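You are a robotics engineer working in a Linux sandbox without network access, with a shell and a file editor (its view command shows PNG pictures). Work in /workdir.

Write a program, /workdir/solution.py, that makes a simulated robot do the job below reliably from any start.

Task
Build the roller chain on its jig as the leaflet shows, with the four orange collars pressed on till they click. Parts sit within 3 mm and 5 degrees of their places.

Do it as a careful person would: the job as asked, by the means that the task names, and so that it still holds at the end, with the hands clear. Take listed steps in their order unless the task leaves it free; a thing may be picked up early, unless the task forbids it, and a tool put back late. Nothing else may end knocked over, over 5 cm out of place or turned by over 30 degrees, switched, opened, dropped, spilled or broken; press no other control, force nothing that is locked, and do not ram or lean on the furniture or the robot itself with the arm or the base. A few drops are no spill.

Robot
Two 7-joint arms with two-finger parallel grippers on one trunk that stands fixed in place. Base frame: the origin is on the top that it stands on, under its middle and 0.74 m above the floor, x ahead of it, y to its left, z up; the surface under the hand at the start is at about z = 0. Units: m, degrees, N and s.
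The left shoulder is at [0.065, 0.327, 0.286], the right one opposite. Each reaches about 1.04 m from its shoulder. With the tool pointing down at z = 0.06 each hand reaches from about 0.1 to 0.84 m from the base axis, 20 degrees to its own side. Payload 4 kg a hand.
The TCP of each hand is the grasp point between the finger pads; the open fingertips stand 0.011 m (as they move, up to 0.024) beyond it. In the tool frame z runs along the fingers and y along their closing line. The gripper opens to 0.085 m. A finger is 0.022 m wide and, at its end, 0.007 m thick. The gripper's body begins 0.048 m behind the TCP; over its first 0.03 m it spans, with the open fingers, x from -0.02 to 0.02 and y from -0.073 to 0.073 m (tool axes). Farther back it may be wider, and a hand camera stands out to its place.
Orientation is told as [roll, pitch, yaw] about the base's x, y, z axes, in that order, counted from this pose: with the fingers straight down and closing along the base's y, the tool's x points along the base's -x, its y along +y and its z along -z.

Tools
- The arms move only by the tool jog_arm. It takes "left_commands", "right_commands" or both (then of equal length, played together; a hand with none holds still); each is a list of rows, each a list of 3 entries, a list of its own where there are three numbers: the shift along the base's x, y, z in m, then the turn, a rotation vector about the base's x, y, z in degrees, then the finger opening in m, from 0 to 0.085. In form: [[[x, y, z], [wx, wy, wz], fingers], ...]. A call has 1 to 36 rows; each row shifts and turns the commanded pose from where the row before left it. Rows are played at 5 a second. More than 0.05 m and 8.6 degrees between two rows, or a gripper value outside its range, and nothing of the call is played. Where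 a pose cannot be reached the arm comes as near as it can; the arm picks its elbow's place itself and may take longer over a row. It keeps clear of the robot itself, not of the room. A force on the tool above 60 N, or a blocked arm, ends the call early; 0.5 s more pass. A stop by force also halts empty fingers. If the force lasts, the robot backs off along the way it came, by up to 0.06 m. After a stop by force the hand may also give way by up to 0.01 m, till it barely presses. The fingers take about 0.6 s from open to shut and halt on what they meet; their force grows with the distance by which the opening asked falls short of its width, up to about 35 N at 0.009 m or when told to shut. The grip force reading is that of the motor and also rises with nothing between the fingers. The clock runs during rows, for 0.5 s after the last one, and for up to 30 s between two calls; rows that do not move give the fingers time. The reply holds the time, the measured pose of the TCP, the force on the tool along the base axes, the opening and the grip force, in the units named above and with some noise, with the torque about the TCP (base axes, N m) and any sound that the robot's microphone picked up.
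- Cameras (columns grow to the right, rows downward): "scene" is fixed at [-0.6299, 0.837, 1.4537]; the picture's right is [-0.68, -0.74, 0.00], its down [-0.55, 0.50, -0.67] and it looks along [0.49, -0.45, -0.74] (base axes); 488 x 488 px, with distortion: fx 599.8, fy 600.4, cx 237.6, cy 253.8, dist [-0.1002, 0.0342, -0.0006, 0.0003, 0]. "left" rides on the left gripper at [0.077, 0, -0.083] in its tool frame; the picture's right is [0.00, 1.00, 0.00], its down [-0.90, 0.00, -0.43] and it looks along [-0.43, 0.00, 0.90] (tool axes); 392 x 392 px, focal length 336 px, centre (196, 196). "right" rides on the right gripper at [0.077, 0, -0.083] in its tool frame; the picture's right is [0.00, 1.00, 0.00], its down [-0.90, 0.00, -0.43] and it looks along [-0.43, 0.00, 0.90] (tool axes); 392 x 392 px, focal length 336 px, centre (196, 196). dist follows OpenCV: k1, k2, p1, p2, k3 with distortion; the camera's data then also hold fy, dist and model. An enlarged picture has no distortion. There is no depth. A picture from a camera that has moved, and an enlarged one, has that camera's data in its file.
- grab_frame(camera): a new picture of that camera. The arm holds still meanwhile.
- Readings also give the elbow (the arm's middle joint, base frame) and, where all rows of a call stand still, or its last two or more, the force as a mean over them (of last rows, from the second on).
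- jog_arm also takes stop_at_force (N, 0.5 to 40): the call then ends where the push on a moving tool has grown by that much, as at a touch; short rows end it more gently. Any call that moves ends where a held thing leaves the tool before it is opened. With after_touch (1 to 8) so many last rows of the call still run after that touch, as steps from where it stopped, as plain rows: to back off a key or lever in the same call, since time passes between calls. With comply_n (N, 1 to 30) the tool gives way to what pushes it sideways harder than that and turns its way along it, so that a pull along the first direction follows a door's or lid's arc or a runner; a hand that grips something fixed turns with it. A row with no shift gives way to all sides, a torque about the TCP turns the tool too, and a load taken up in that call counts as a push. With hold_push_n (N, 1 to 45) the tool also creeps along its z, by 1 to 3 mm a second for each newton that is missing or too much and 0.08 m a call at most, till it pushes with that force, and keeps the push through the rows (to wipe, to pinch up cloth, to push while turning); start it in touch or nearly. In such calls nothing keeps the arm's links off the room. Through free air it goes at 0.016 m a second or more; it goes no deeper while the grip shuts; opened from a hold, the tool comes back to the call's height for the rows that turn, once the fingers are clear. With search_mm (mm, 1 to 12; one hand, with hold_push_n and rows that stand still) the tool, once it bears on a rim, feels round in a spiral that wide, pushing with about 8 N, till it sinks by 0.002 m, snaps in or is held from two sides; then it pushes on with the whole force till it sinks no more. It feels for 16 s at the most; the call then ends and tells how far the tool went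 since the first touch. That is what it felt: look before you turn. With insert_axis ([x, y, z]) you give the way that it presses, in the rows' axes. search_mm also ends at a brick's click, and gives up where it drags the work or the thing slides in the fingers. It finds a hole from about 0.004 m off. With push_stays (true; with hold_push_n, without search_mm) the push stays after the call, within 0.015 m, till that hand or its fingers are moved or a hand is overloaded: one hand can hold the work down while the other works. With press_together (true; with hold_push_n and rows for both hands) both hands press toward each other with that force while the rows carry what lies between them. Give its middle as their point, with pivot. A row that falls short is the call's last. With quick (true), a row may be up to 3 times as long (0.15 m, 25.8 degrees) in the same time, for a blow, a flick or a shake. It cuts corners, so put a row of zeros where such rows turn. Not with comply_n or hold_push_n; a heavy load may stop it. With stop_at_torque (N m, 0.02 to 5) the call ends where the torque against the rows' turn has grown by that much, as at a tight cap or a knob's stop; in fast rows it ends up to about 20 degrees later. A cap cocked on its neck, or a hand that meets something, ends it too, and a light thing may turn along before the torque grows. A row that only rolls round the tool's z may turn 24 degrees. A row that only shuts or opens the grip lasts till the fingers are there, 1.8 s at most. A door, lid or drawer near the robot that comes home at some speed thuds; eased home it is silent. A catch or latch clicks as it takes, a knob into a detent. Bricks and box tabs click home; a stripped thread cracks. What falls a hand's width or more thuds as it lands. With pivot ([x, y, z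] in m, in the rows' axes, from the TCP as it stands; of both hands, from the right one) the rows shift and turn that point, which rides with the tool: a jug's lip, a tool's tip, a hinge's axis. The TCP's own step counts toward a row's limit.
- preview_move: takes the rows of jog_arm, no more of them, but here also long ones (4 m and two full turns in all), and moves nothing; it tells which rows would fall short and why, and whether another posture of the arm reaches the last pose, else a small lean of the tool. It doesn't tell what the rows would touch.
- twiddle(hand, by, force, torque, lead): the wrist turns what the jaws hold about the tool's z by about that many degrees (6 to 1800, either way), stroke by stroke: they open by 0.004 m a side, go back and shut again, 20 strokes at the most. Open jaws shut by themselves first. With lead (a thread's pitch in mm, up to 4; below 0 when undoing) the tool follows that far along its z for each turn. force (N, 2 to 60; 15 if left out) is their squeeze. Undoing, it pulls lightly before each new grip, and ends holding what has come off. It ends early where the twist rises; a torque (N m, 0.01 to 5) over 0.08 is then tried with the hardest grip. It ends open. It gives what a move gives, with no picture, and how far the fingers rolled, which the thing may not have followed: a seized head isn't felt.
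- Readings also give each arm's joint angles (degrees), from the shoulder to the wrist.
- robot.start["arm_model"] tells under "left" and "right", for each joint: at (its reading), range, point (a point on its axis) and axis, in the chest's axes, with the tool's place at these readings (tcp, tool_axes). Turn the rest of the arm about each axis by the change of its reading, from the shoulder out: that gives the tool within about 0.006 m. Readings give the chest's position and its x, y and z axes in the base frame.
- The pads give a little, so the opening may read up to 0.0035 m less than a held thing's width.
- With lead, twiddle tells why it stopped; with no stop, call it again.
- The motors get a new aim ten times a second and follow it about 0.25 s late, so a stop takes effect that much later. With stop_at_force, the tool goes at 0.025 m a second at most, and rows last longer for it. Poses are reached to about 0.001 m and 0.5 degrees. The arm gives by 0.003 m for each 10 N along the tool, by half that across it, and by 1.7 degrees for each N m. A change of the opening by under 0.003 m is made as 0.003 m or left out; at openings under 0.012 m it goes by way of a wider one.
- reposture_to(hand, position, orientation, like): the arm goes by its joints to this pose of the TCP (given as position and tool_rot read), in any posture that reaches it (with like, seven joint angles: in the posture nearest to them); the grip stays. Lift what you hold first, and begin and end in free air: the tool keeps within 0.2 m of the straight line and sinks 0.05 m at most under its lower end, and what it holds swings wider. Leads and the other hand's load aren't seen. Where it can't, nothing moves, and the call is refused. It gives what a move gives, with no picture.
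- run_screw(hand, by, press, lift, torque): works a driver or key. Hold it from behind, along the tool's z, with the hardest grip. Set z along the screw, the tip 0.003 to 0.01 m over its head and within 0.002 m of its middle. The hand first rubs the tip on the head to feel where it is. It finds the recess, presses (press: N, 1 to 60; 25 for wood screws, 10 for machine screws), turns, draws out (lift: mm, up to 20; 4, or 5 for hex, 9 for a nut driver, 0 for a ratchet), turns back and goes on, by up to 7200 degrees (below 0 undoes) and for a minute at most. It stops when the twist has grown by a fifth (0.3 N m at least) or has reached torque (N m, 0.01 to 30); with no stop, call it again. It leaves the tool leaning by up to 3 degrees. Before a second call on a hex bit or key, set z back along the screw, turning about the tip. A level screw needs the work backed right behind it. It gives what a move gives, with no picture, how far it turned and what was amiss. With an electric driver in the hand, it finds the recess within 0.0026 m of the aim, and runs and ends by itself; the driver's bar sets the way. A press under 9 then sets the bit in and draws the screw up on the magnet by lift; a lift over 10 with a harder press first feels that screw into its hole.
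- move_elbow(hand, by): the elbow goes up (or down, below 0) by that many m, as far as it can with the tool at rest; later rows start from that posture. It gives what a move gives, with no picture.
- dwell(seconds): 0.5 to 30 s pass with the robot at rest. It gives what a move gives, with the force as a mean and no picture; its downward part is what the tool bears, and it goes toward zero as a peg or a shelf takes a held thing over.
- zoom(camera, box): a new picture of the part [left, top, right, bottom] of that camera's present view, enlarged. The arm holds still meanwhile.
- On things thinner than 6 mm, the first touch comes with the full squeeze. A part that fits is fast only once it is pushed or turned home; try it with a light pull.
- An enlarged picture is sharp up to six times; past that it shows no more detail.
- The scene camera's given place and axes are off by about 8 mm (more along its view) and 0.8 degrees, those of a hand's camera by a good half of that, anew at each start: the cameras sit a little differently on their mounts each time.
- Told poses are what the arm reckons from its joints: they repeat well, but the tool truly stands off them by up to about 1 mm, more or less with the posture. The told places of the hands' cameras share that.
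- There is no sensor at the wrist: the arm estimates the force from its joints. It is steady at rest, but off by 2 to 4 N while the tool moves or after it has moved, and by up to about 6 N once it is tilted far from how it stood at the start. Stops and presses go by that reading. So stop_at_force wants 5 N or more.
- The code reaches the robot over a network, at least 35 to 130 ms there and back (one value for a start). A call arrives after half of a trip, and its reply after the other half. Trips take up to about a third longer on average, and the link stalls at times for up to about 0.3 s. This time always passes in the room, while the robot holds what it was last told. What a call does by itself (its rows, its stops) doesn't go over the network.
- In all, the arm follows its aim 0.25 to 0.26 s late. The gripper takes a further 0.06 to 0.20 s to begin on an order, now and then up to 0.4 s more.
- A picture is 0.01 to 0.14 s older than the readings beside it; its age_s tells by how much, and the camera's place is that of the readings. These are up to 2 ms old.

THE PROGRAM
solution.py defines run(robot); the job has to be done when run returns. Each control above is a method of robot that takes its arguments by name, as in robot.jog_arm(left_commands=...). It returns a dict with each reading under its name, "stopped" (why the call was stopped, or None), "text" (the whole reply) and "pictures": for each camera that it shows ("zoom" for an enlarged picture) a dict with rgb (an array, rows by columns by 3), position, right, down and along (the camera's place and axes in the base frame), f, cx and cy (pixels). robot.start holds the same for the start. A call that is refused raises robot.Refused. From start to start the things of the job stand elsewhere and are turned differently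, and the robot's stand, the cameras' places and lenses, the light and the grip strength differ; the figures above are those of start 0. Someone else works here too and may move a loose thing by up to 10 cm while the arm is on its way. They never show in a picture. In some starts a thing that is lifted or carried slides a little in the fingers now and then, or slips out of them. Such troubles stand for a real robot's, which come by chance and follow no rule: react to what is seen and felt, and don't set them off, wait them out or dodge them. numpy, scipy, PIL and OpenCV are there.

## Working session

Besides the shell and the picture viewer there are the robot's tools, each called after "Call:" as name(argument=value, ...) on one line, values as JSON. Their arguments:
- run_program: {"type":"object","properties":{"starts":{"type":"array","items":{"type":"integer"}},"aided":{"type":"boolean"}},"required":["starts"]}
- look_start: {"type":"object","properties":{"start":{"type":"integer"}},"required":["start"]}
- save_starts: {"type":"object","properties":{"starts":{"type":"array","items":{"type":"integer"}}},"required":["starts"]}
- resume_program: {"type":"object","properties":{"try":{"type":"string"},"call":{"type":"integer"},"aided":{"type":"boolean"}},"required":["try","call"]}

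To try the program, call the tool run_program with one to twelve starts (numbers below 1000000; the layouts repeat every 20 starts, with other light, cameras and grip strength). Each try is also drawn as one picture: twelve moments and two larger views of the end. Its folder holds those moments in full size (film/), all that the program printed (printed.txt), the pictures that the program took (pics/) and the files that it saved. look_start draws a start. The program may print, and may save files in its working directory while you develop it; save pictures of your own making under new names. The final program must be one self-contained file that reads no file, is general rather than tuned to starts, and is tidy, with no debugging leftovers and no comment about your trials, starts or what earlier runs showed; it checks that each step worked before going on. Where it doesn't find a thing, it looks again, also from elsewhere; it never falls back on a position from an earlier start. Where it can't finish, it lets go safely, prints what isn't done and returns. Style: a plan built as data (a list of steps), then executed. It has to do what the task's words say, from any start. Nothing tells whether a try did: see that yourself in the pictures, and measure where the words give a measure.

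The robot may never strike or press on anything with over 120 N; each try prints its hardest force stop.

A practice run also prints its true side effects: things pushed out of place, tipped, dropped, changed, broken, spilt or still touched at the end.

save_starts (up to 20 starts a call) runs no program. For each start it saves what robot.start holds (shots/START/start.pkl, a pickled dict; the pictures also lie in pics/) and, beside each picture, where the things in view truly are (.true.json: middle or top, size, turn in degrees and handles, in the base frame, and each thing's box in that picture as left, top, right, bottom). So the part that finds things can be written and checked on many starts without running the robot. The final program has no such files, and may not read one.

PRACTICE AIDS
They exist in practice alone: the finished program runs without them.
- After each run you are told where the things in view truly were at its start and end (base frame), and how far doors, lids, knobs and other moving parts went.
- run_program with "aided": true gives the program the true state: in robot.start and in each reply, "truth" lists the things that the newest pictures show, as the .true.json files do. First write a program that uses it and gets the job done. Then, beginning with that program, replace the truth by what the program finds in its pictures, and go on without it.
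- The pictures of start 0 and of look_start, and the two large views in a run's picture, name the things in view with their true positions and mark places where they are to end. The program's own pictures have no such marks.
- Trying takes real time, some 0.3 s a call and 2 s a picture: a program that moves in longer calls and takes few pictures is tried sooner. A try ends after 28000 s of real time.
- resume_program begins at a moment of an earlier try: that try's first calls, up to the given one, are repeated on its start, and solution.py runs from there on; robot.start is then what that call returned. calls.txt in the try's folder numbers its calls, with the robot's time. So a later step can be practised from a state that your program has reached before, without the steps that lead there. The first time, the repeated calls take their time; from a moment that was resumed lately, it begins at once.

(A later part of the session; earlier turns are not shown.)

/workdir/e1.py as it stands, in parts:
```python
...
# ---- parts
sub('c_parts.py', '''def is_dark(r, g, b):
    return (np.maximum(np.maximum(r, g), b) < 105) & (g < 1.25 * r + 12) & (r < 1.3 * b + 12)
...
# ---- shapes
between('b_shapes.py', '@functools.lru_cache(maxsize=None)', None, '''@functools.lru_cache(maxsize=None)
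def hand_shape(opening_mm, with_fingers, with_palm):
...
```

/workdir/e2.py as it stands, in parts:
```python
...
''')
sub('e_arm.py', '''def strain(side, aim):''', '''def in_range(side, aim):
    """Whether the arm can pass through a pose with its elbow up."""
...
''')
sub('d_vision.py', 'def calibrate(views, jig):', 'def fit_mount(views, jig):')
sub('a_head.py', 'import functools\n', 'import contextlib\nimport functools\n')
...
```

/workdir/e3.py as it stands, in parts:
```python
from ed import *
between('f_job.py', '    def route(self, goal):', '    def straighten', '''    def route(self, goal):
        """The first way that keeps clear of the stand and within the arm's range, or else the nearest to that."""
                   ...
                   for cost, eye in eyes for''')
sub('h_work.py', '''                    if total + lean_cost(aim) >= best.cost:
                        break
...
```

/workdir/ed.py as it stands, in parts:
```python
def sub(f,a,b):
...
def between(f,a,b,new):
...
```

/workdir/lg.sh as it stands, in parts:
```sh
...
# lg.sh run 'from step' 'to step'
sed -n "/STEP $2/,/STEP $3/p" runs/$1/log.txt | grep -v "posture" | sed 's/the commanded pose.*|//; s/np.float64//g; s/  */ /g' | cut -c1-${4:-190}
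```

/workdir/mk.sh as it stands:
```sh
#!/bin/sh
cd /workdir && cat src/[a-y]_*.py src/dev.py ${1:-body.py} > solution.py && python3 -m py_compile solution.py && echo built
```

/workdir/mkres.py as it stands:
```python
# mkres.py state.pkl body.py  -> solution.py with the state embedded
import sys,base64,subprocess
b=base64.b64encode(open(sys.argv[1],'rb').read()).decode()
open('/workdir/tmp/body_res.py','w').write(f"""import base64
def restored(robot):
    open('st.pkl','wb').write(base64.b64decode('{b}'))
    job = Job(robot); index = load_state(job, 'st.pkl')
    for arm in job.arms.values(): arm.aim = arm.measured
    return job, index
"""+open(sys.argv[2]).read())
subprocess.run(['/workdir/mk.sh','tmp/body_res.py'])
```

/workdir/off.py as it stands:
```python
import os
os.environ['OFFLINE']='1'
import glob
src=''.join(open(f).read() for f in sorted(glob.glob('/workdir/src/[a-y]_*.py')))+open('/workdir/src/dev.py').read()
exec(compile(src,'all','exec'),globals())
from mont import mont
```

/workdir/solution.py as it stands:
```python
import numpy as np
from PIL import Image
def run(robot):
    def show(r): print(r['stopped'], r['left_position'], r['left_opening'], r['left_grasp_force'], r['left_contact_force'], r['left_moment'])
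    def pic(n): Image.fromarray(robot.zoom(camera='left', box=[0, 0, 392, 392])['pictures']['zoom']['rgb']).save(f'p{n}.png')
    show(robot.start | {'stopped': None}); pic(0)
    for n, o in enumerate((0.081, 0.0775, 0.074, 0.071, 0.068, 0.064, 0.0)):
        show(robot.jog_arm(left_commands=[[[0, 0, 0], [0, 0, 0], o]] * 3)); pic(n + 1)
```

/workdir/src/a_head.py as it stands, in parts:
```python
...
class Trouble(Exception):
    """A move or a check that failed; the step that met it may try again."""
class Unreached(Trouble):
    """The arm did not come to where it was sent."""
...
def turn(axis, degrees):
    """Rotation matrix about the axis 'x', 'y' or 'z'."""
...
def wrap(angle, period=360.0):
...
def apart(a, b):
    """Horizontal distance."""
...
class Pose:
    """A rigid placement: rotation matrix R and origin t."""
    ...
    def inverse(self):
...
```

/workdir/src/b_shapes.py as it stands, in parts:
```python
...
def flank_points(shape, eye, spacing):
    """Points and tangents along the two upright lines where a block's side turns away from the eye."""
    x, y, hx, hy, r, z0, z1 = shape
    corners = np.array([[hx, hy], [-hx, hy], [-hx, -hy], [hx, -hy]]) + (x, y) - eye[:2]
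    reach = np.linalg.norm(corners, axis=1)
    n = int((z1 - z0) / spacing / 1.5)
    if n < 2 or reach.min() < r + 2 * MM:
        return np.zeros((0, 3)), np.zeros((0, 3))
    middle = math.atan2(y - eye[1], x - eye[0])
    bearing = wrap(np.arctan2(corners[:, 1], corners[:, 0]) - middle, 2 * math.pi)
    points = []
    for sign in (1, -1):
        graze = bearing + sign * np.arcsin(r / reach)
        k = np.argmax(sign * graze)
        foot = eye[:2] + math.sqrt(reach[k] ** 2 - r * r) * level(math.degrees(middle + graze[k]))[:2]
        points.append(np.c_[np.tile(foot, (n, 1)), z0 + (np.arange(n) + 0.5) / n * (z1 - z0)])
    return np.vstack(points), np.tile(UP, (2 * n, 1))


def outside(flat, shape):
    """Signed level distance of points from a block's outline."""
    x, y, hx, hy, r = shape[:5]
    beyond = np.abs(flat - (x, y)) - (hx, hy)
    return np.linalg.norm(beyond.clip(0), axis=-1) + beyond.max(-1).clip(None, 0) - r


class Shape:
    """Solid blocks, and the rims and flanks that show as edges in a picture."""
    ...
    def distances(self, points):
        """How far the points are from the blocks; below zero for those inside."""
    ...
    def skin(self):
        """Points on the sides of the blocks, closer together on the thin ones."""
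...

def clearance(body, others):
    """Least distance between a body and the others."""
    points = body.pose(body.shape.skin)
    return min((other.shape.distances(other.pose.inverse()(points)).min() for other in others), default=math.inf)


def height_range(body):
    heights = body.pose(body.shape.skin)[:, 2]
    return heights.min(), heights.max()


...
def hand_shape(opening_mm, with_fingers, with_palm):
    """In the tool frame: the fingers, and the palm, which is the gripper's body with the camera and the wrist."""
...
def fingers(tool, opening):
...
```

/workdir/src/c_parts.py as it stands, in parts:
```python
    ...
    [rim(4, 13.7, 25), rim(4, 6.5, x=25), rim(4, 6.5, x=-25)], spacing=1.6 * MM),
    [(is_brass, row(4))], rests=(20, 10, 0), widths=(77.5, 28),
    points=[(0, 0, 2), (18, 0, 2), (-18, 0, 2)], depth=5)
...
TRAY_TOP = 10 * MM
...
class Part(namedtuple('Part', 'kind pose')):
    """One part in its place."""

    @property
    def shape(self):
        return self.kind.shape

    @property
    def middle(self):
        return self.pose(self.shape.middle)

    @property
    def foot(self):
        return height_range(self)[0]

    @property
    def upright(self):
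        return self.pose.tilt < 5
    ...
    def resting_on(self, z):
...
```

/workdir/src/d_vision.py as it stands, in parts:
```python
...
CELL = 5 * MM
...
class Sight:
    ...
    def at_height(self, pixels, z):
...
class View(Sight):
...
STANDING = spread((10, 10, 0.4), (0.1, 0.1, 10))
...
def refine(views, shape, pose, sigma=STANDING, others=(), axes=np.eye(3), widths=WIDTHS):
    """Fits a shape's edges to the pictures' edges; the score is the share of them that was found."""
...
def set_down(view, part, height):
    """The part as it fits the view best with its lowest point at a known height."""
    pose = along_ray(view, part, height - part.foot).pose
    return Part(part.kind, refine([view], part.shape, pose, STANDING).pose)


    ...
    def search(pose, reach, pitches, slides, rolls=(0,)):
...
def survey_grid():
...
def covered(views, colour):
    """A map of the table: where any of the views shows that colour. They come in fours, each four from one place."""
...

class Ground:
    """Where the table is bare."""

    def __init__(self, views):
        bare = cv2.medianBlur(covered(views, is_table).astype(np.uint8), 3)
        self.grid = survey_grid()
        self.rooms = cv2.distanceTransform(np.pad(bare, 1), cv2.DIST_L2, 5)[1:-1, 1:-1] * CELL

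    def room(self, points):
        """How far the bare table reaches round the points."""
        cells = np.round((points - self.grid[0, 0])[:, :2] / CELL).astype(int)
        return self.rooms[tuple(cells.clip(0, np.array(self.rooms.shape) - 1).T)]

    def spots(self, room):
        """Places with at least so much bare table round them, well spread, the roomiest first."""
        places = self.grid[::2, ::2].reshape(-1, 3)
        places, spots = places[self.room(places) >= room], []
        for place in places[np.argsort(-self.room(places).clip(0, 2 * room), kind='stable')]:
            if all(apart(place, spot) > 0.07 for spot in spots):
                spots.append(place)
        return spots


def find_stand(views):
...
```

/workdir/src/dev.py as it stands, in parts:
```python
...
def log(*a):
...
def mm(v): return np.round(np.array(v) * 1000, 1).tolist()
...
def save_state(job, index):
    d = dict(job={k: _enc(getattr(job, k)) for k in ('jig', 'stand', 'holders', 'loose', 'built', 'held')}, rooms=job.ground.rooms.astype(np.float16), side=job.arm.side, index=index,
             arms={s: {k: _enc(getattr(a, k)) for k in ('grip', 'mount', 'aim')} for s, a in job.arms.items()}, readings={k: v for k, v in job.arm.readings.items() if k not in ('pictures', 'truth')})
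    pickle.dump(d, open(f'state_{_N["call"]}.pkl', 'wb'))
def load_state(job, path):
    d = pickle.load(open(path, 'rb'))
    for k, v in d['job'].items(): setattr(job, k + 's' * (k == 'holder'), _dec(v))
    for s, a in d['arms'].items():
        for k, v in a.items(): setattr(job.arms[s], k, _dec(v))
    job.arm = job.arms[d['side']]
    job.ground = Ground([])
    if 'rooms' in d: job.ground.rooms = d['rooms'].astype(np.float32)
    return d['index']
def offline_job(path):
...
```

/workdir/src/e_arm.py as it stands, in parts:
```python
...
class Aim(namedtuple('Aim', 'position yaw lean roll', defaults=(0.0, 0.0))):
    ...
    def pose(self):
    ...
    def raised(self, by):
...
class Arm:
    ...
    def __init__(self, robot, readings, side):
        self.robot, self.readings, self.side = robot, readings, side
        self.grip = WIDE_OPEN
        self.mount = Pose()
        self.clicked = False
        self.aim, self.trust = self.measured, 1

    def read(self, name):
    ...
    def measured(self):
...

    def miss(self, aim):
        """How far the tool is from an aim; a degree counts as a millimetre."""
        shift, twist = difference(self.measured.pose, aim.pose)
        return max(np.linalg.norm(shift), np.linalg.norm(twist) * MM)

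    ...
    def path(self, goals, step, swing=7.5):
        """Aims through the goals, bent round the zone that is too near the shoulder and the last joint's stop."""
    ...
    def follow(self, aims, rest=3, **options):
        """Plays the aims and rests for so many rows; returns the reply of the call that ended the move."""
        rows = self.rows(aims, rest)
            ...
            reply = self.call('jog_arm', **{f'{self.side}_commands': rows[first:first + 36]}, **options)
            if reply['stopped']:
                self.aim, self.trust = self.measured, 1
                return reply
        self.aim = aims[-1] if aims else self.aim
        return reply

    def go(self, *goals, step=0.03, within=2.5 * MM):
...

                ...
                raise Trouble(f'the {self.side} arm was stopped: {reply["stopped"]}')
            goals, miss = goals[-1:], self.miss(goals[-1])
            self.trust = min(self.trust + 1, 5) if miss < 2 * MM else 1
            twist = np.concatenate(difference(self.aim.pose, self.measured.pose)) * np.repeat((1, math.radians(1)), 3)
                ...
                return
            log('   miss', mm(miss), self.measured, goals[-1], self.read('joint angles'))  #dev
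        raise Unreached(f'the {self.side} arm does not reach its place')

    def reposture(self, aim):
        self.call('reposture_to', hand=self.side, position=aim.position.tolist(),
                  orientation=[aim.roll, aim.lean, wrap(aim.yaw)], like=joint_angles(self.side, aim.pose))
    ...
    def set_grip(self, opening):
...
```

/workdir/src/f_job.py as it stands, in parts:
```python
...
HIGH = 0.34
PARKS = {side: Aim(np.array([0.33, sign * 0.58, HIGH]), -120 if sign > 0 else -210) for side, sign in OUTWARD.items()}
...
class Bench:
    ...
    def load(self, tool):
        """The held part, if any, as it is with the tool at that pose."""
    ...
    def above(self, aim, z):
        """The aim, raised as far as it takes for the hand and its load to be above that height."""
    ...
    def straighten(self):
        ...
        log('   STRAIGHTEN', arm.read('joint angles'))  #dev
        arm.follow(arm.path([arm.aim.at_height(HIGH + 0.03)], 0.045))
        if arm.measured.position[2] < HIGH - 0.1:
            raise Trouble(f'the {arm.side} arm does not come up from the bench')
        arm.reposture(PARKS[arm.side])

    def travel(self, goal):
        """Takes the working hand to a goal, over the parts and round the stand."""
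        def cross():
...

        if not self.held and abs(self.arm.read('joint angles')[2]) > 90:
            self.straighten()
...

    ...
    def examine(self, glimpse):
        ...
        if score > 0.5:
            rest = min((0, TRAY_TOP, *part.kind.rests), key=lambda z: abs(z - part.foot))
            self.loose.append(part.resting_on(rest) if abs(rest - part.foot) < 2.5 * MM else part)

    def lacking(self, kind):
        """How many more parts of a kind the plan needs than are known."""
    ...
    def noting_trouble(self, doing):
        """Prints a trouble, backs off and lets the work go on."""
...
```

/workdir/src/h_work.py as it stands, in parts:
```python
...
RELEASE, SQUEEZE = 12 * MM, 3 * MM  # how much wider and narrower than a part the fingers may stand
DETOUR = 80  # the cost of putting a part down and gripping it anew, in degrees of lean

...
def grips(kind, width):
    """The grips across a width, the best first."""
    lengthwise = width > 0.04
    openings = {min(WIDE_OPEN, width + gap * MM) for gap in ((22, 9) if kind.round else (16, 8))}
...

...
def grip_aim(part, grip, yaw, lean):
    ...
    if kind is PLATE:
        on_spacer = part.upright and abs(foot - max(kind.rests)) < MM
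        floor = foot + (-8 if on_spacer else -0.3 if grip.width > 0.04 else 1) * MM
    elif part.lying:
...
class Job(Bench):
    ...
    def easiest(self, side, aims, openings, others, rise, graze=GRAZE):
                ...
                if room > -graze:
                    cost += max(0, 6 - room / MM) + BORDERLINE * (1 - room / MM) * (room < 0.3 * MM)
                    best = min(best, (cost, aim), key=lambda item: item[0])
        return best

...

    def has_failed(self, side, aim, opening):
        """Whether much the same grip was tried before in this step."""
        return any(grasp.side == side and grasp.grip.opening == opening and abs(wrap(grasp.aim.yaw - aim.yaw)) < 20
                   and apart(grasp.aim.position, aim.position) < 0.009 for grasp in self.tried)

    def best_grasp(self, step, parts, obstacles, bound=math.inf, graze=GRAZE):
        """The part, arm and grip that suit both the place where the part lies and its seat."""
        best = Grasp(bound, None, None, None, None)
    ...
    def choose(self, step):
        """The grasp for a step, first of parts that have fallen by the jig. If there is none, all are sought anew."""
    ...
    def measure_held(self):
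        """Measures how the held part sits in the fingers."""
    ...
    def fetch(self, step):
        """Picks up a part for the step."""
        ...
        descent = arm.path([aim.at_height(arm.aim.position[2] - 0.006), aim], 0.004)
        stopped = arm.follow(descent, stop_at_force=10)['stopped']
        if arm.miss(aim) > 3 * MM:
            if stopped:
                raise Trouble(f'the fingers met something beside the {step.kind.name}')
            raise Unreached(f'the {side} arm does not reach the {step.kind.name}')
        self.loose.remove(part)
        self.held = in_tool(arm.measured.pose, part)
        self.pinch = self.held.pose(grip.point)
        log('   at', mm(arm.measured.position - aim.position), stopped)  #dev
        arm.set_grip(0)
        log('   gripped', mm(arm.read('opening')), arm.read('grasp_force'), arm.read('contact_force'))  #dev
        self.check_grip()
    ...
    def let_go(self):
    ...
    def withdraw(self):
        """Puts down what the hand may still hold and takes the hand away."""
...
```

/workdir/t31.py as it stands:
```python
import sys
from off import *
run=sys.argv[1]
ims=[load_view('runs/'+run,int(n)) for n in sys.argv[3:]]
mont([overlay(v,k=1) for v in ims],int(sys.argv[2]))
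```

View /workdir/tmp/a.png

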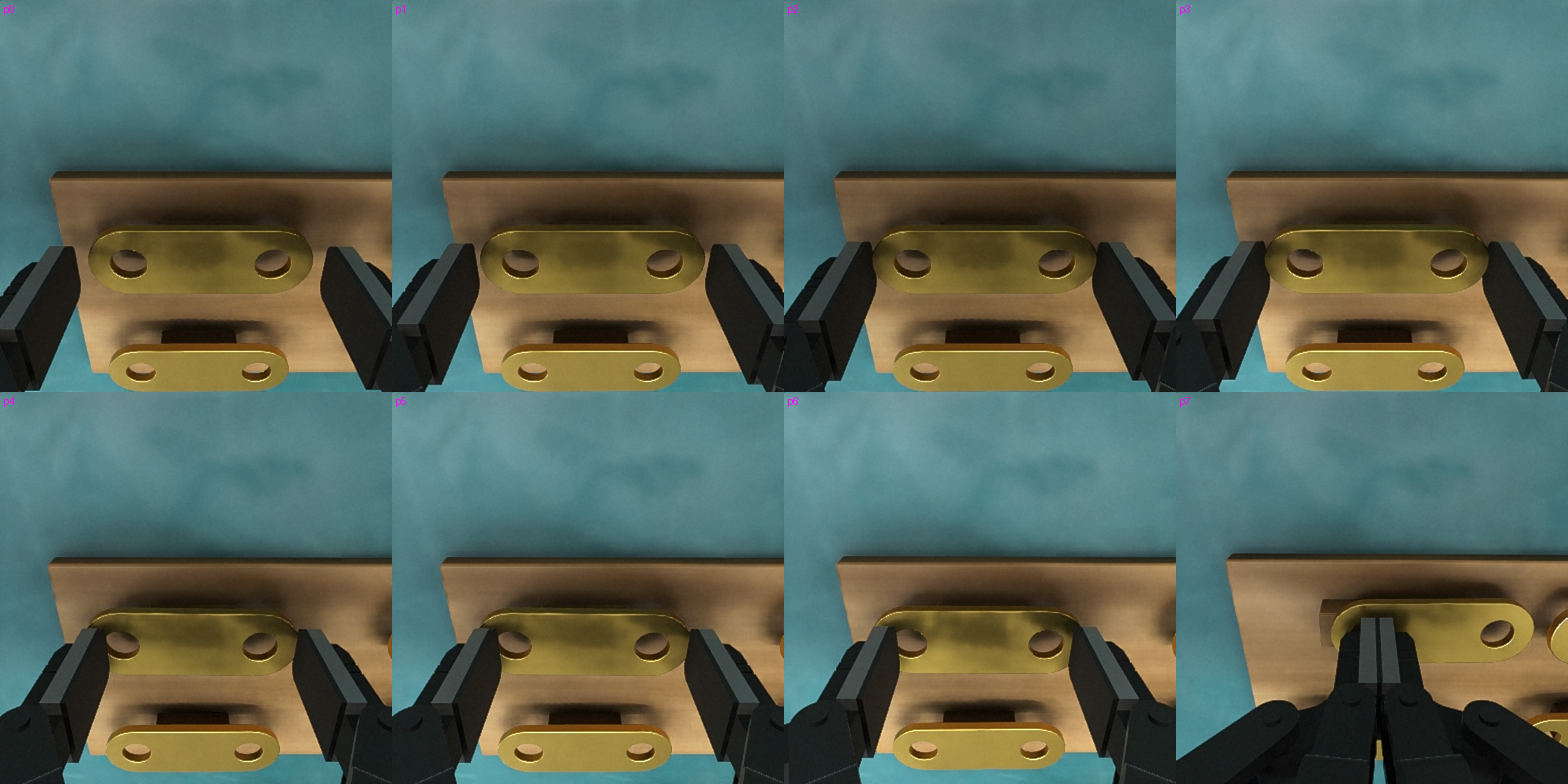

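```bash
cd /workdir && grep -A4 "c146 .*grasp" runs/022_start49/log.txt | grep -v posture | cut -c1-150; cat > t32.py <<'E'
from off import *
job,i=offline_job('runs/024_start75/state_200.pkl')
for z in (44.5,47.4):
    aim=Aim(np.array([220.3,31.0,z])*MM,-89.5,-36.0,-1.3)
    sh=hand_shape(28,True,True)
    for k,b in enumerate(sh.blocks):
        body=Body(Shape([b]),aim.pose)
        c=[(round(min(clearance(body,[o]),clearance(o,[body]))/MM,1),n) for n,o in list(job.built.items())+[('bar',Body(JIG_BAR,job.jig))]+[(p.kind.name,p) for p in job.loose]]
        print(z,k,mm(b),sorted(c)[:2])
E
python3 t32.py; python3 t31.py 024_start75 3 89 91 90
```

```text
[c146  v58   315.2]   grasp 27.6 left <[230.2, -235.1, 30.8] y-160.6 l0.0 r0.0> tilt 0 [0.0, 0.0, 2.0] 77.5 85.0 89
[c148  v59   325.0]    pinpoint [230.7, -235.3, 21.1] 109.5 0.94 
[c150  v60   327.2]    pinpoint [230.8, -235.5, 21.9] 109.7 0.78 
[c151  v60   329.8]    at [-0.2, 0.2, 0.5] None
44.5 0 [0.0, 17.9, 10.5, 3.4, 0.5, -16.6, 23.4] [(np.float64(0.7), 'bar'), (np.float64(8.6), 'pin 3')]
44.5 1 [0.0, 24.5, 8.5, 3.0, 0.5, -22.6, 17.4] [(np.float64(6.6), 'bar'), (np.float64(14.1), 'pin 3')]
44.5 2 [0.0, 32.0, 15.0, 16.0, 2.0, -80.0, -16.6] [(np.float64(8.8), 'pin 3'), (np.float64(15.2), 'spike 3')]
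44.5 3 [0.0, -17.9, 10.5, 3.4, 0.5, -16.6, 23.4] [(np.float64(1.3), 'bar'), (np.float64(7.5), 'pin 3')]
44.5 4 [0.0, -24.5, 8.5, 3.0, 0.5, -22.6, 17.4] [(np.float64(7.5), 'bar'), (np.float64(14.2), 'pin 3')]
44.5 5 [0.0, -32.0, 15.0, 16.0, 2.0, -80.0, -16.6] [(np.float64(7.4), 'pin 3'), (np.float64(14.9), 'spike 3')]
44.5 6 [0.0, 0.0, 15.0, 66.0, 4.0, -100.0, -46.0] [(np.float64(13.9), 'pin 2'), (np.float64(17.5), 'pin 3')]
44.5 7 [0.0, 0.0, 0.0, 0.0, 46.0, -350.0, -97.0] [(np.float64(29.3), 'pin 1'), (np.float64(30.5), 'pin 2')]
44.5 8 [-42.0, 0.0, 11.0, 17.0, 3.0, -125.0, -80.0] [(np.float64(51.5), 'pin 3'), (np.float64(59.2), 'pin 2')]
44.5 9 [68.0, 0.0, 27.0, 19.0, 3.0, -120.0, -82.0] [(np.float64(-5.4), 'pin 1'), (np.float64(18.0), 'spike 1')]
44.5 10 [58.0, 0.0, 12.0, 36.0, 10.0, -220.0, -128.0] [(np.float64(34.2), 'pin 1'), (np.float64(53.2), 'post A')]
47.4 0 [0.0, 17.9, 10.5, 3.4, 0.5, -16.6, 23.4] [(np.float64(3.6), 'bar'), (np.float64(8.6), 'pin 3')]
47.4 1 [0.0, 24.5, 8.5, 3.0, 0.5, -22.6, 17.4] [(np.float64(9.5), 'bar'), (np.float64(14.7), 'pin 3')]
47.4 2 [0.0, 32.0, 15.0, 16.0, 2.0, -80.0, -16.6] [(np.float64(8.8), 'pin 3'), (np.float64(16.2), 'spike 3')]
47.4 3 [0.0, -17.9, 10.5, 3.4, 0.5, -16.6, 23.4] [(np.float64(4.2), 'bar'), (np.float64(7.5), 'pin 3')]
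47.4 4 [0.0, -24.5, 8.5, 3.0, 0.5, -22.6, 17.4] [(np.float64(10.4), 'bar'), (np.float64(14.3), 'pin 3')]
47.4 5 [0.0, -32.0, 15.0, 16.0, 2.0, -80.0, -16.6] [(np.float64(7.5), 'pin 3'), (np.float64(16.2), 'spike 3')]
47.4 6 [0.0, 0.0, 15.0, 66.0, 4.0, -100.0, -46.0] [(np.float64(15.1), 'pin 2'), (np.float64(19.8), 'pin 3')]
47.4 7 [0.0, 0.0, 0.0, 0.0, 46.0, -350.0, -97.0] [(np.float64(31.0), 'pin 1'), (np.float64(32.5), 'pin 2')]
47.4 8 [-42.0, 0.0, 11.0, 17.0, 3.0, -125.0, -80.0] [(np.float64(53.8), 'pin 3'), (np.float64(62.1), 'pin 2')]
47.4 9 [68.0, 0.0, 27.0, 19.0, 3.0, -120.0, -82.0] [(np.float64(-3.1), 'pin 1'), (np.float64(20.7), 'spike 1')]
47.4 10 [58.0, 0.0, 12.0, 36.0, 10.0, -220.0, -128.0] [(np.float64(37.1), 'pin 1'), (np.float64(54.9), 'post A')]
```

View /workdir/tmp/a.png

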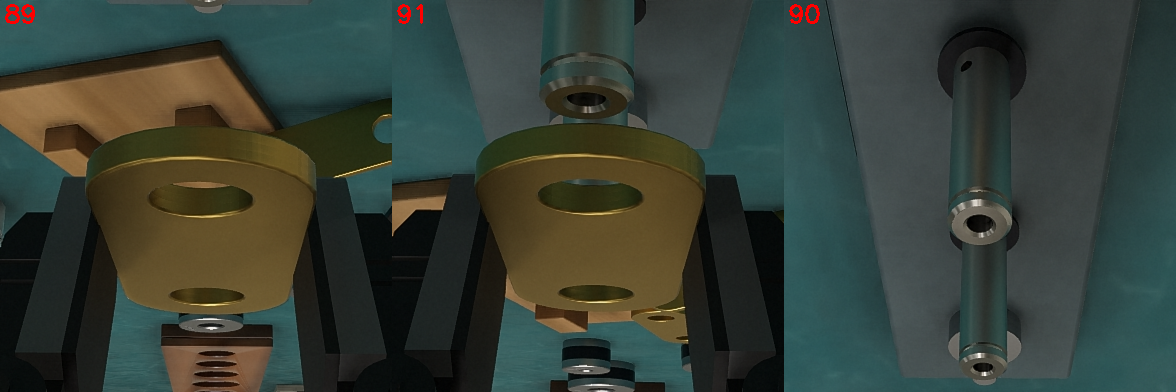

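```bash
cd /workdir && cp -r src src_bak_4 && python3 - <<'E'
from ed import *
# two-way clearance
sub('b_shapes.py','''        return np.vstack(points)


Body =''','''        return np.vstack(points)

    @functools.cached_property
    def crown(self):
        """The highest of those points."""
        return self.skin[self.skin[:, 2] > self.skin[:, 2].max() - 1.5 * MM]


Body =''')
between('b_shapes.py','def clearance(body, others):','def height_range','''def clearance(body, others):
    """Least distance between a body and the others: of its sides from them, and of their crowns from it."""
    if not others:
        return math.inf
    sides, crowns = body.pose(body.shape.skin), np.vstack([other.pose(other.shape.crown) for other in others])
    return min(body.shape.distances(body.pose.inverse()(crowns)).min(),
               *(other.shape.distances(other.pose.inverse()(sides)).min() for other in others))


''')
# exact heights
sub('c_parts.py','rests=(20, 10, 0)','rests=(20, 8, 0)')
sub('d_vision.py','return Part(part.kind, refine([view], part.shape, pose, STANDING).pose)','return Part(part.kind, refine([view], part.shape, pose, STANDING).pose).resting_on(height)')
sub('f_job.py','rest = min((0, TRAY_TOP, *part.kind.rests), key','rest = min((0, *part.kind.rests), key')
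sub('h_work.py','''abs(foot - max(kind.rests)) < MM
        floor = foot + (-8 if on_spacer else -0.3 if grip.width > 0.04 else 1) * MM''','''abs(foot - max(kind.rests)) < 2.5 * MM
        floor = foot + (-8 if on_spacer else -0.7 if grip.width > LONG else 0.4) * MM''')
sub('h_work.py','lengthwise = width > 0.04','lengthwise = width > LONG')
sub('h_work.py','DETOUR = 80 ','LONG = 0.04  # a grip wider than this is lengthwise, on round ends, and is made more gently\nDETOUR = 80 ')
sub('h_work.py','        arm.set_grip(0)\n','        arm.set_grip(grip.width - 6 * MM if grip.width > LONG else 0)\n')
# trays
between('d_vision.py','class Ground:','    def spots(self','''class Ground:
    """Where the table is bare, and where trays stand on it."""

    def __init__(self, views):
        bare = cv2.medianBlur(covered(views, is_table).astype(np.uint8), 3)
        self.grid, self.wood = survey_grid(), covered(views, is_wood)
        self.rooms = cv2.distanceTransform(np.pad(bare, 1), cv2.DIST_L2, 5)[1:-1, 1:-1] * CELL

    def cells(self, points):
        cells = np.round((points - self.grid[0, 0])[:, :2] / CELL).astype(int)
        return tuple(cells.clip(0, np.array(self.rooms.shape) - 1).T)

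    def room(self, points):
        """How far the bare table reaches round the points."""
        return self.rooms[self.cells(points)]

    def in_tray(self, body):
        """What share of a body, as far as it is just over the table, would be inside a tray."""
        points = body.pose(body.shape.skin)
        points = points[points[:, 2] < 0.6 * TRAY_TOP]
        return self.wood[self.cells(points)].mean() if len(points) else 0

''')
sub('h_work.py','''(room < 0.3 * MM)
''','''(room < 0.3 * MM)
                    cost += DETOUR * self.ground.in_tray(fingers(aim.pose, openings[0]))
''')
between('h_work.py','    def has_failed(','    def best_grasp','''    def has_failed(self, side, aim, opening):
        """Whether much the same grip was tried in this step, or more than one with the fingers in the same places."""
        alike = [grasp for grasp in self.tried
                 if abs(wrap(grasp.aim.yaw - aim.yaw, 180)) < 20 and apart(grasp.aim.position, aim.position) < 0.009]
        return len(alike) > 1 or any((grasp.side, grasp.grip.opening) == (side, opening) for grasp in alike)

''')
sub('dev.py',"rooms=job.ground.rooms.astype(np.float16),","rooms=job.ground.rooms.astype(np.float16), wood=job.ground.wood,")
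sub('dev.py',"    return d['index']","    if 'wood' in d: job.ground.wood = d['wood']\n    return d['index']")
# rows that fall short
sub('e_arm.py','''        self.clicked = False
''','''        self.clicked = self.fell_short = False
''')
sub('e_arm.py','''            if reply['stopped']:
                self.aim, self.trust = self.measured, 1
''','''            self.fell_short = 'out of reach' in reply['text']
            if reply['stopped'] or self.fell_short:
                self.aim, self.trust = self.measured, 1
''')
sub('e_arm.py','''            goals, miss = goals[-1:], self.miss(goals[-1])
''','''            miss = self.miss(goals[-1])
''')
sub('e_arm.py','''self.read('joint angles'))  #dev
        raise Unreached''','''self.read('joint angles'))  #dev
            if miss > 0.03 and len(goals) > 1:
                break
            goals = goals[-1:]
        raise Unreached''')
sub('h_work.py','''        stopped = arm.follow(descent, stop_at_force=10)['stopped']
        if arm.miss(aim) > 3 * MM:
            if stopped:
                raise Trouble(f'the fingers met something beside the {step.kind.name}')
            raise Unreached(f'the {side} arm does not reach the {step.kind.name}')
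''','''        arm.follow(descent, stop_at_force=10)
        if arm.miss(aim) > 3 * MM:
            if arm.fell_short:
                raise Unreached(f'the {side} arm does not reach the {step.kind.name}')
            raise Trouble(f'the fingers met something beside the {step.kind.name}')
''')
sub('h_work.py',"mm(arm.measured.position - aim.position), stopped)  #dev","mm(arm.measured.position - aim.position), mm(aim.position))  #dev")
between('f_job.py','''        arm.follow(arm.path([arm.aim.at_height(HIGH + 0.03)], 0.045))
''','        arm.reposture(PARKS[arm.side])','''        arm.follow(arm.path([arm.aim.at_height(HIGH + 0.03)], 0.045))
        if arm.fell_short and arm.aim.position[2] < HIGH:
            upright = self.above(arm.aim._replace(lean=0, roll=0), self.ceiling)
            arm.follow(arm.path([upright, upright.at_height(HIGH + 0.03)], 0.045))
        if arm.measured.position[2] < HIGH - 0.1:
            raise Trouble(f'the {arm.side} arm does not come up from the bench')
''')
sub('f_job.py',"if not self.held and abs(self.arm.read('joint angles')[2]) > 90:","if not self.held and self.arm.twisted:")
sub('e_arm.py','''    def miss(self, aim):''','''    @property
    def twisted(self):
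        """Whether the upper arm has rolled far round or the wrist has flipped over."""
        joints = self.read('joint angles')
        return abs(joints[2]) > 90 or joints[5] < 0

    def miss(self, aim):''')
E
cat t23.py t24.py; grep -h "posture" runs/02[2-4]*/log.txt | python3 -c "
import sys,re
n=f=0
for l in sys.stdin:
    m=re.search(r'> \[(.*?)\]',l)
    if not m: continue
    j=[float(x) for x in m[1].split()]
    n+=1; f+=j[5]<0
print(n,f)"
```

```text
from off import *
import re
rng=np.random.default_rng(int(sys.argv[1]))
runs=sorted(glob.glob('runs/020_*'))
for n in range(int(sys.argv[2])):
    run=runs[rng.integers(len(runs))]
    fs=sorted(glob.glob(run+'/state_*.pkl'),key=lambda f:int(re.search(r'state_(\d+)',f)[1]))
    job,index=offline_job(fs[rng.integers(len(fs))]); step=PLAN[index]; kind=step.kind
    old=[p for p in job.loose if p.kind is kind and p.upright]
    if not old: continue
    first=old[rng.integers(len(old))]; job.loose.remove(first); old.remove(first)
    tilt={PIN:94,PEG:90,PLATE:0}.get(kind) if kind in (PIN,PEG,PLATE) else rng.choice(kind.tilts)
    for _ in range(200):
        share=0 if rng.random()<0.5 else rng.random()
        c=(first.middle*(1-share)+share*job.seat(step).t+rng.normal(size=3)*0.03)*(1,1,0)
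        floor=JIG_TOP if job.from_jig(c)<0 else 0 if job.ground.room(c[None])[0]>0 or kind is LINK else 0.01
        ms=stances(kind,tilt,floor+0.0003); part=ms[rng.integers(len(ms))].shifted(c)
        obs=job.loose+job.fixed
        if clearance(part,obs)>0 and min(clearance(o,[part]) for o in obs)>0: break
    job.loose.append(part)
    t0=time.time(); job.prospects={}
    job.prospect=lambda *a:0; g=job.best_grasp(step,[part],job.loose+job.fixed)
    near=min(obs,key=lambda o:clearance(part,[o]) if o.shape is not JIG_BAR or floor<JIG_TOP else 1)
    print(run[-2:],step.name,tilt,mm(part.middle),'gap',mm(clearance(part,[near])),getattr(near,'kind',None) and near.kind.name,'->',np.round(g.cost),round(heading(part.pose.R[:,2 if kind.round else 0])),g.side,g.aim,g.grip and (mm(g.grip.width),mm(g.grip.aside)),round(time.time()-t0),flush=True)
from off import *
import re
rng=np.random.default_rng(int(sys.argv[1]))
runs=sorted(glob.glob('runs/020_*'))
for n in range(int(sys.argv[2])):
    run=runs[rng.integers(len(runs))]
    fs=sorted(glob.glob(run+'/state_*.pkl'),key=lambda f:int(re.search(r'state_(\d+)',f)[1]))
    job,index=offline_job(fs[rng.integers(len(fs))]); step=PLAN[index]; kind=step.kind
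    old=[p for p in job.loose if p.kind is kind and p.upright]
    if not old: continue
    first=old[rng.integers(len(old))]; job.loose.remove(first); old.remove(first)
    tilt={PIN:94,PEG:90,PLATE:0}.get(kind) if kind in (PIN,PEG,PLATE) else rng.choice(kind.tilts)
    for _ in range(200):
        share=0 if rng.random()<0.5 else rng.random()
        c=(first.middle*(1-share)+share*job.seat(step).t+rng.normal(size=3)*0.03)*(1,1,0)
        floor=JIG_TOP if job.from_jig(c)<0 else 0 if job.ground.room(c[None])[0]>0 or kind is LINK else 0.01
        ms=stances(kind,tilt,floor+0.0003); part=ms[rng.integers(len(ms))].shifted(c)
        obs=job.loose+job.fixed
        if clearance(part,obs)>0 and min(clearance(o,[part]) for o in obs)>0: break
    job.loose.append(part)
    t0=time.time(); job.prospects={}
    job.prospect=lambda *a:0; g=job.best_grasp(step,[part],job.loose+job.fixed,graze=0.005)
    near=min(obs,key=lambda o:clearance(part,[o]) if o.shape is not JIG_BAR or floor<JIG_TOP else 1)
    print(run[-2:],step.name,tilt,mm(part.middle),'gap',mm(clearance(part,[near])),getattr(near,'kind',None) and near.kind.name,'->',np.round(g.cost),round(heading(part.pose.R[:,2 if kind.round else 0])),g.side,g.aim,g.grip and (mm(g.grip.width),mm(g.grip.aside)),round(time.time()-t0),flush=True)
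2625 13
```

```bash
cd /workdir && nproc && free -g | head -2 && cat > t33.py <<'E'
from off import *
import re
for run in sys.argv[1:]:
    txt=open(run+'/log.txt').read()
    out=[]
    for f in sorted(glob.glob(run+'/state_*.pkl'),key=lambda f:int(re.search(r'state_(\d+)',f)[1])):
        job,index=offline_job(f); step=PLAN[index]
        if step.kind is PIN: continue
        m=re.search(r'STEP '+step.name+r' .*?grasp ([\d.]+) (\w)\w+ <.*? l(\S+)',txt,re.S)
        t0=time.time()
        try:
            g=job.choose(step); s=f'{g.cost:.0f}{g.side[0]}{g.aim.lean:+.0f}'
        except Trouble: g=None; s='none'
        if g is None or abs(g.cost-float(m[1]))>3: out.append(f'{step.name}: {m[1]}{m[2]}{float(m[3]):+.0f} -> {s} ({time.time()-t0:.0f}s)')
    print(run[-2:],' | '.join(out),flush=True)
E
ls -d runs/022_* runs/023_* | OMP_NUM_THREADS=1 timeout 570 xargs -P $(nproc) -n 1 python3 t33.py
```

```text
2
               total        used        free      shared  buff/cache   available
Mem:               3           0           3           0           0           3
41 
42 
40 
44 lower plate 1-2: 27.7l+0 -> 33r-18 (14s)
45 
43 
46 
48 
```

```bash
cd /workdir && cat > body_exp.py <<'E'
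def run(robot):
    import traceback
    robot = Spy(robot)
    job, index = restored(robot)
    step = PLAN[index]
    plates = [p for p in job.loose if p.kind is PLATE]
    job.loose.remove(min(plates, key=lambda p: apart(p.middle, (0.175, -0.068))))
    job.arms['right'].grip = WIDE_OPEN
    G = globals(); cr, ga = crossings, grip_aim
    G['crossings'] = lambda part: [c for c in cr(part) if c[0] > LONG]
    job.search(PLATE, np.array([0.237, 0.07, 0]))
    for dz in (0, 0.7, 1.2, 1.7, -0.8, 0):
        G['grip_aim'] = lambda *a: ga(*a).raised(dz * MM)
        log('TRIAL', dz); job.tried = []
        try:
            with job.noting_trouble('trial'):
                if job.lacking(PLATE) > 0: job.search(PLATE, np.array([0.237, 0.07, 0]))
                part = min((p for p in job.loose if p.kind is PLATE), key=lambda p: p.foot)
                job.prospects = {}
                job.choose = lambda step: job.best_grasp(step, [part], job.loose + job.fixed)
                job.fetch(step)
                job.measure_held()
                arm = job.arm
                arm.go(arm.aim.raised(-0.024), step=0.006)
                arm.follow(arm.path([job.above(arm.aim.raised(-0.02), 0.0003)], 0.002), stop_at_force=8)
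                part = job.load(arm.measured.pose)[0]
                job.let_go()
                job.loose.append(Part(PLATE, Pose((*part.pose.t[:2], 0), turn('z', part.pose.yaw))))
        except Exception: log(traceback.format_exc())
    job.withdraw()
E
python3 mkres.py runs/024_start78/state_297.pkl body_exp.py; sed -n 304,312p runs/024_start78/calls.txt; (ls -d runs/022_start47 runs/022_start49 runs/023_* | OMP_NUM_THREADS=1 xargs -P 1 -n 1 python3 t33.py > tmp/t33.txt 2>&1 &)
```

```text
built
304 755.1 s jog_arm
305 755.2 s zoom
306 757.9 s jog_arm
307 759.3 s jog_arm
308 761.5 s jog_arm
309 764.4 s jog_arm
310 766.0 s jog_arm
311 767.0 s jog_arm
312 768.6 s jog_arm
```

Call:
resume_program(try="024_start78", call=312, aided=true)

```text
start 78: the program ran to its end; ended at 989 s after 93 calls; force stops 0; side effects: none; picture: runs/026_start78/film.png
truly, at the start (base frame, m): chain jig middle [0.27, 0.32, 0.019], turned -90.0 degrees; chain pin middle [0.292, 0.701, 0.034], turned -80.0 degrees; chain pin middle [0.301, 0.65, 0.034], turned -10.0 degrees; chain pin middle [0.31, 0.599, 0.034], turned 60.0 degrees; chain pin middle [0.319, 0.548, 0.034], turned 130.0 degrees; carrier peg middle [0.359, 0.669, 0.04], turned 100.0 degrees; carrier peg middle [0.371, 0.6, 0.04], turned 100.0 degrees; outer plate middle [0.137, 0.038, 0.022], turned -70.0 degrees; outer plate middle [0.175, -0.067, 0.022], turned -70.0 degrees; outer plate middle [0.194, 0.058, 0.022], turned -70.0 degrees; outer plate middle [0.231, -0.047, 0.022], turned -70.0 degrees; inner link middle [0.374, 0.197, 0.015], turned -108.0 degrees; inner link middle [0.371, 0.078, 0.015], turned -95.0 degrees; inner link middle [0.379, -0.024, 0.015], turned -70.0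 degrees; snap collar middle [0.238, 0.692, 0.015], turned 100.0 degrees; snap collar middle [0.247, 0.641, 0.015], turned 100.0 degrees
truly, at the end (base frame, m): chain jig middle [0.27, 0.32, 0.019], turned -90.0 degrees; chain pin middle [0.27, 0.345, 0.042], turned -123.0 degrees; chain pin middle [0.27, 0.295, 0.042], turned 6.0 degrees; chain pin middle [0.27, 0.395, 0.042], turned 54.0 degrees; chain pin middle [0.27, 0.245, 0.042], turned 25.0 degrees; carrier peg middle [0.359, 0.669, 0.04], turned 100.0 degrees; carrier peg middle [0.371, 0.6, 0.04], turned 100.0 degrees; outer plate middle [0.137, 0.038, 0.022], turned -70.0 degrees; outer plate middle [0.237, 0.071, 0.002], turned -75.0 degrees; outer plate middle [0.27, 0.27, 0.025], turned -90.0 degrees; outer plate middle [0.27, 0.37, 0.025], turned 90.0 degrees; inner link middle [0.27, 0.42, 0.042], turned -90.0 degrees; inner link middle [0.27, 0.32, 0.042], turned 90.0 degrees; inner link middle [0.27, 0.22, 0.042], turned 90.0 degrees; snap collar middle [0.238, 0.692, 0.015], turned 100.0 degrees; snap collar middle [0.247, 0.641, 0.015], turned 100.0 degrees
looking for the outer plate: the left arm does not reach its place
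```

```bash
cd /workdir && grep -v posture runs/026_start78/log.txt | sed 's/  */ /g; s/np.float64//g' | cut -c1-200; cat tmp/t33.txt
```

```text
[c1 v0 773.0] > jog_arm None | left hand out of reach, approached as far as the arm can: row 18 (row 18: the arm would meet the other arm; short by 0.02 m and 7.0 degrees) [279.1, 257.5, 241.3]
[c1 v0 773.0] miss 167.7 <[279.1, 257.5, 241.3] y118.0 l17.5 r-0.1> <[253.9, 99.2, 191.9] y60.0 l25.5 r0.0> [-25.8, -13.5, -17.0, 133.1, -24.7, 56.4, 84.3]
[c1 v0 773.0] STRAIGHTEN [-25.8, -13.5, -17.0, 133.1, -24.7, 56.4, 84.3]
[c2 v0 773.8] > jog_arm None | left hand out of reach, approached as far as the arm can: row 1 (row 1: the arm would meet the other arm; short by 0.04 m and 0.0 degrees) [279.3, 257.7, 242.8]
[c3 v0 774.6] > jog_arm None | left hand out of reach, approached as far as the arm can: row 1 (row 1: the arm would meet the other arm; short by 0.0 m and 6.0 degrees) [279.4, 257.8, 242.9]
[c5 v0 784.6] > jog_arm None | left hand out of reach, approached as far as the arm can: row 17 (row 17: the arm would meet the other arm; short by 0.004 m and 1.0 degrees) [278.0, 258.7, 241.4]
[c5 v0 784.6] miss 168.7 <[278.0, 258.7, 241.4] y118.4 l16.9 r-0.1> <[253.9, 99.2, 191.9] y60.0 l25.5 r0.0> [-10.8, -13.3, -6.0, 133.4, -20.8, 54.6, 77.8]
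[c5 v0 784.6] RETRY looking for the outer plate the left arm does not reach its place
[c7 v0 786.8] STRAIGHTEN [-10.8, -13.3, -5.8, 133.4, -21.0, 54.7, 78.0]
[c8 v0 787.6] > jog_arm None | left hand out of reach, approached as far as the arm can: row 1 (row 1: the arm would meet the other arm; short by 0.038 m and 0.0 degrees) [277.8, 258.7, 244.8]
[c9 v0 788.4] > jog_arm None | left hand out of reach, approached as far as the arm can: row 1 (row 1: the arm would meet the other arm; short by 0.0 m and 6.0 degrees) [277.8, 258.7, 244.8]
[c16 v4 797.9] search outer plate [([237.1, 70.6, 4.2], 2), ([146.7, 47.7, 7.9], 3), ([102.9, 47.3, 8.0], 3), ([220.4, 71.6, -0.1], 1)] 9
[c18 v5 808.9] identify [237.1, 70.6, 4.2] [((0.96), 1, [237.3, 70.3, 2.5]), ((0.96), 1, [237.3, 70.3, 2.5])]
[c20 v6 812.6] triangulate 0.95 [237.3, 70.1, 2.3] 1 foot 0.1 err[0.3, -0.9, 0.3] tilt 0
[c20 v6 812.6] TRIAL 0
[c20 v6 812.6] grasp 101.6 right <[237.3, 70.1, 13.0] y16.1 l0.0 r0.0> tilt 1 [0.0, 0.0, 2.0] 77.5 85.0 24
[c22 v7 828.5] pinpoint [237.0, 70.5, 0.7] 106.2 0.93 err[0.0, -0.5, 0.7] tilt 0
[c24 v8 830.8] pinpoint [237.0, 70.7, 1.0] 106.3 0.8 err[-0.0, -0.3, 1.0] tilt 0
[c25 v8 833.4] at [0.7, 0.1, 0.2] [237.1, 70.7, 13.0]
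[c26 v8 835.0] gripped 78.1 21.1 [0.4, 1.5, 2.9]
[c28 v9 837.2] held 0.83 132 moved [-0.5, 0.0, 0.2] [-0.1 -0.4 0.1] blend 0.0 err[0.2, -0.3, 0.4] tilt 0
[c32 v9 844.5] TRIAL 0.7
[c32 v9 844.5] grasp 100.8 right <[237.5, 71.0, 13.7] y16.2 l0.0 r0.0> tilt 0 [0.0, 0.0, 2.0] 77.5 85.0 34
[c34 v10 856.4] pinpoint [237.3, 70.3, 0.6] 106.1 0.92 err[0.3, -0.7, 0.6] tilt 0
[c36 v11 858.7] pinpoint [237.1, 70.7, 1.0] 106.2 0.78 err[0.1, -0.3, 1.0] tilt 0
[c37 v11 861.3] at [-0.1, 0.5, 0.0] [237.2, 70.7, 13.7]
[c38 v11 862.7] gripped 78.1 21.1 [-0.3, 2.0, 0.2]
[c40 v12 864.9] held 0.82 130 moved [-0.3, 0.7, -0.5] [-0. -0.7 0.2] blend 0.0 err[0.4, -0.4, 0.5] tilt 0
[c44 v12 872.1] TRIAL 1.2
[c44 v12 872.1] grasp 100.8 right <[237.0, 70.7, 14.2] y16.1 l0.0 r0.0> tilt 0 [0.0, 0.0, 2.0] 77.5 85.0 44
[c46 v13 883.8] pinpoint [236.8, 70.3, 0.6] 106.0 0.92 err[-0.2, -0.7, 0.6] tilt 0
[c48 v14 886.2] pinpoint [236.7, 70.4, 0.9] 106.2 0.8 err[-0.3, -0.6, 0.9] tilt 0
[c49 v14 888.7] at [0.1, 0.4, 0.2] [236.8, 70.4, 14.2]
[c50 v14 890.3] gripped 78.1 20.9 [1.4, 3.2, -0.3]
[c52 v15 892.5] held 0.83 131 moved [-0.1, 0.5, 0.0] [-0.1 -0.7 0.5] blend 0.0 err[0.3, -0.2, 0.8] tilt 0
[c56 v15 899.8] TRIAL 1.7
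[c56 v15 899.8] grasp 100.8 right <[236.9, 70.6, 14.7] y16.2 l0.0 r0.0> tilt 0 [0.0, 0.0, 2.0] 77.5 85.0 54
[c58 v16 910.7] pinpoint [236.6, 70.3, 0.6] 106.0 0.92 err[-0.4, -0.7, 0.6] tilt 0
[c60 v17 913.1] pinpoint [236.6, 70.7, 0.9] 106.2 0.8 err[-0.4, -0.3, 0.9] tilt 0
[c61 v17 915.6] at [-0.1, 0.1, 0.1] [236.7, 70.7, 14.7]
[c62 v17 917.0] gripped 78.1 20.5 [0.1, 1.2, 2.0]
[c64 v18 919.2] held 0.83 132 moved [0.0, 0.2, -0.1] [-0.4 -0.6 -0.1] blend 0.0 err[0.5, 0.1, 0.7] tilt 0
[c68 v18 926.4] TRIAL -0.8
[c68 v18 926.4] grasp 100.8 right <[236.9, 71.1, 12.2] y16.2 l0.0 r0.0> tilt 0 [0.0, 0.0, 2.0] 77.5 85.0 63
[c70 v19 937.5] pinpoint [236.8, 71.1, 0.9] 106.0 0.92 err[-0.2, 0.1, 0.9] tilt 0
[c72 v20 939.9] pinpoint [236.7, 70.9, 0.9] 106.1 0.79 err[-0.3, -0.1, 0.9] tilt 0
[c73 v20 942.4] at [0.4, 0.2, 0.5] [236.8, 70.9, 12.2]
[c74 v20 944.0] gripped 78.1 21.5 [1.9, -0.3, 3.1]
[c76 v21 946.2] held 0.81 132 moved [-0.1, 0.2, 0.4] [-0.3 -0.7 0.5] blend 0.0 err[0.1, -0.0, 0.4] tilt 0
[c80 v21 953.5] TRIAL 0
[c80 v21 953.5] grasp 100.8 right <[236.7, 71.0, 13.0] y16.1 l0.0 r0.0> tilt 0 [0.0, 0.0, 2.0] 77.5 85.0 73
[c82 v22 964.9] pinpoint [236.5, 70.4, 0.9] 105.9 0.92 err[-0.5, -0.6, 0.9] tilt 0
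[c84 v23 967.3] pinpoint [236.2, 70.8, 1.0] 106.0 0.81 err[-0.8, -0.2, 1.0] tilt 0
[c85 v23 969.8] at [-0.0, 0.3, -0.2] [236.3, 70.8, 13.0]
[c86 v23 971.4] gripped 78.1 21.2 [-1.0, 2.4, 1.9]
[c88 v24 973.6] held 0.84 130 moved [-0.2, 0.5, 0.5] [ 0.1 -0.7 0.5] blend 0.0 err[-0.1, 0.3, 0.5] tilt 0
47 
49 lower plate 3-4: 32.3l+0 -> 39r-27 (38s)
50 
51 
52 lower plate 3-4: 34.3l+0 -> 40r-24 (29s)
```

```bash
cd /workdir && grep -v posture runs/024_start65/log.txt | grep -B7 -A3 "does not reach\|refused" | sed 's/  */ /g; s/np.float64//g; s/the commanded pose.*|//' | cut -c1-260 | head -70
```

```text
[c271 v101 632.9] RETRY inner link 2-3 the right arm was stopped: INJECTED drop
[c279 v105 639.6] search inner link [([333.2, 44.6, 15.2], 1), ([321.0, 55.5, 17.0], 1), ([261.2, 170.6, 60.6], 90), ([217.6, 135.0, 58.9], 89)] 355
[c281 v106 672.0] identify [333.2, 44.6, 15.2] [((0.91), 2, [333.3, 45.2, 16.2]), ((0.9), 1, [332.7, 45.5, 16.2]), ((0.21), 90, [331.4, 41.2, 11.4])]
[c283 v107 680.2] triangulate 0.83 [332.9, 45.1, 15.5] 0 foot -0.1 err[-0.1, 0.1, 0.5] tilt 0
[c283 v107 680.2] grasp 28.3 right <[332.9, 45.1, 15.7] y157.4 l0.0 r0.0> tilt 0 [0.0, 0.0, 15.0] 78.0 85.0 368
[c285 v108 688.3] pinpoint [332.7, 45.0, -0.0] 67.4 0.86 err[-0.3, 0.0, 0.4] tilt 0
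[c287 v109 690.3] pinpoint [332.8, 45.3, -0.4] 67.4 0.84 err[-0.3, 0.4, 0.1] tilt 0
[c288 v109 694.1] RETRY inner link 2-3 the right arm does not reach the inner link
[c290 v109 699.1] STRAIGHTEN [63.2, 35.6, 13.8, 100.7, -11.1, 44.9, -66.5]
[c292 v109 707.3] grasp 30.2 right <[332.8, 45.4, 15.1] y-22.6 l0.0 r0.0> tilt 0 [0.0, 0.0, 15.0] 78.0 85.0 372
[c294 v109 719.2] ELBOW <[332.6, 45.0, 94.9] y-22.6 l-0.3 r0.3> [ 43. 37. -17. 100. 14. 45. 91.] [0.247, -0.164, 0.6249]
[c296 v110 720.5] pinpoint [332.6, 45.2, -0.3] 67.5 0.84 err[-0.4, 0.2, 0.2] tilt 0
[c298 v111 722.5] pinpoint [332.8, 45.1, -0.1] 67.4 0.81 err[-0.2, 0.1, 0.4] tilt 0
[c299 v111 726.3] RETRY inner link 2-3 the right arm does not reach the inner link
[c301 v111 731.4] STRAIGHTEN [42.5, 36.7, -17.0, 99.8, 14.0, 45.3, 91.4]
[c303 v111 739.0] grasp 43.4 left <[334.0, 48.2, 27.7] y-112.6 l-24.0 r0.0> tilt 0 [0.0, 0.0, 15.0] 28.0 44.0 382
[c306 v112 754.0] pinpoint [332.7, 43.9, -1.3] 67.4 0.85 err[-0.3, -1.1, -0.9] tilt 0
```

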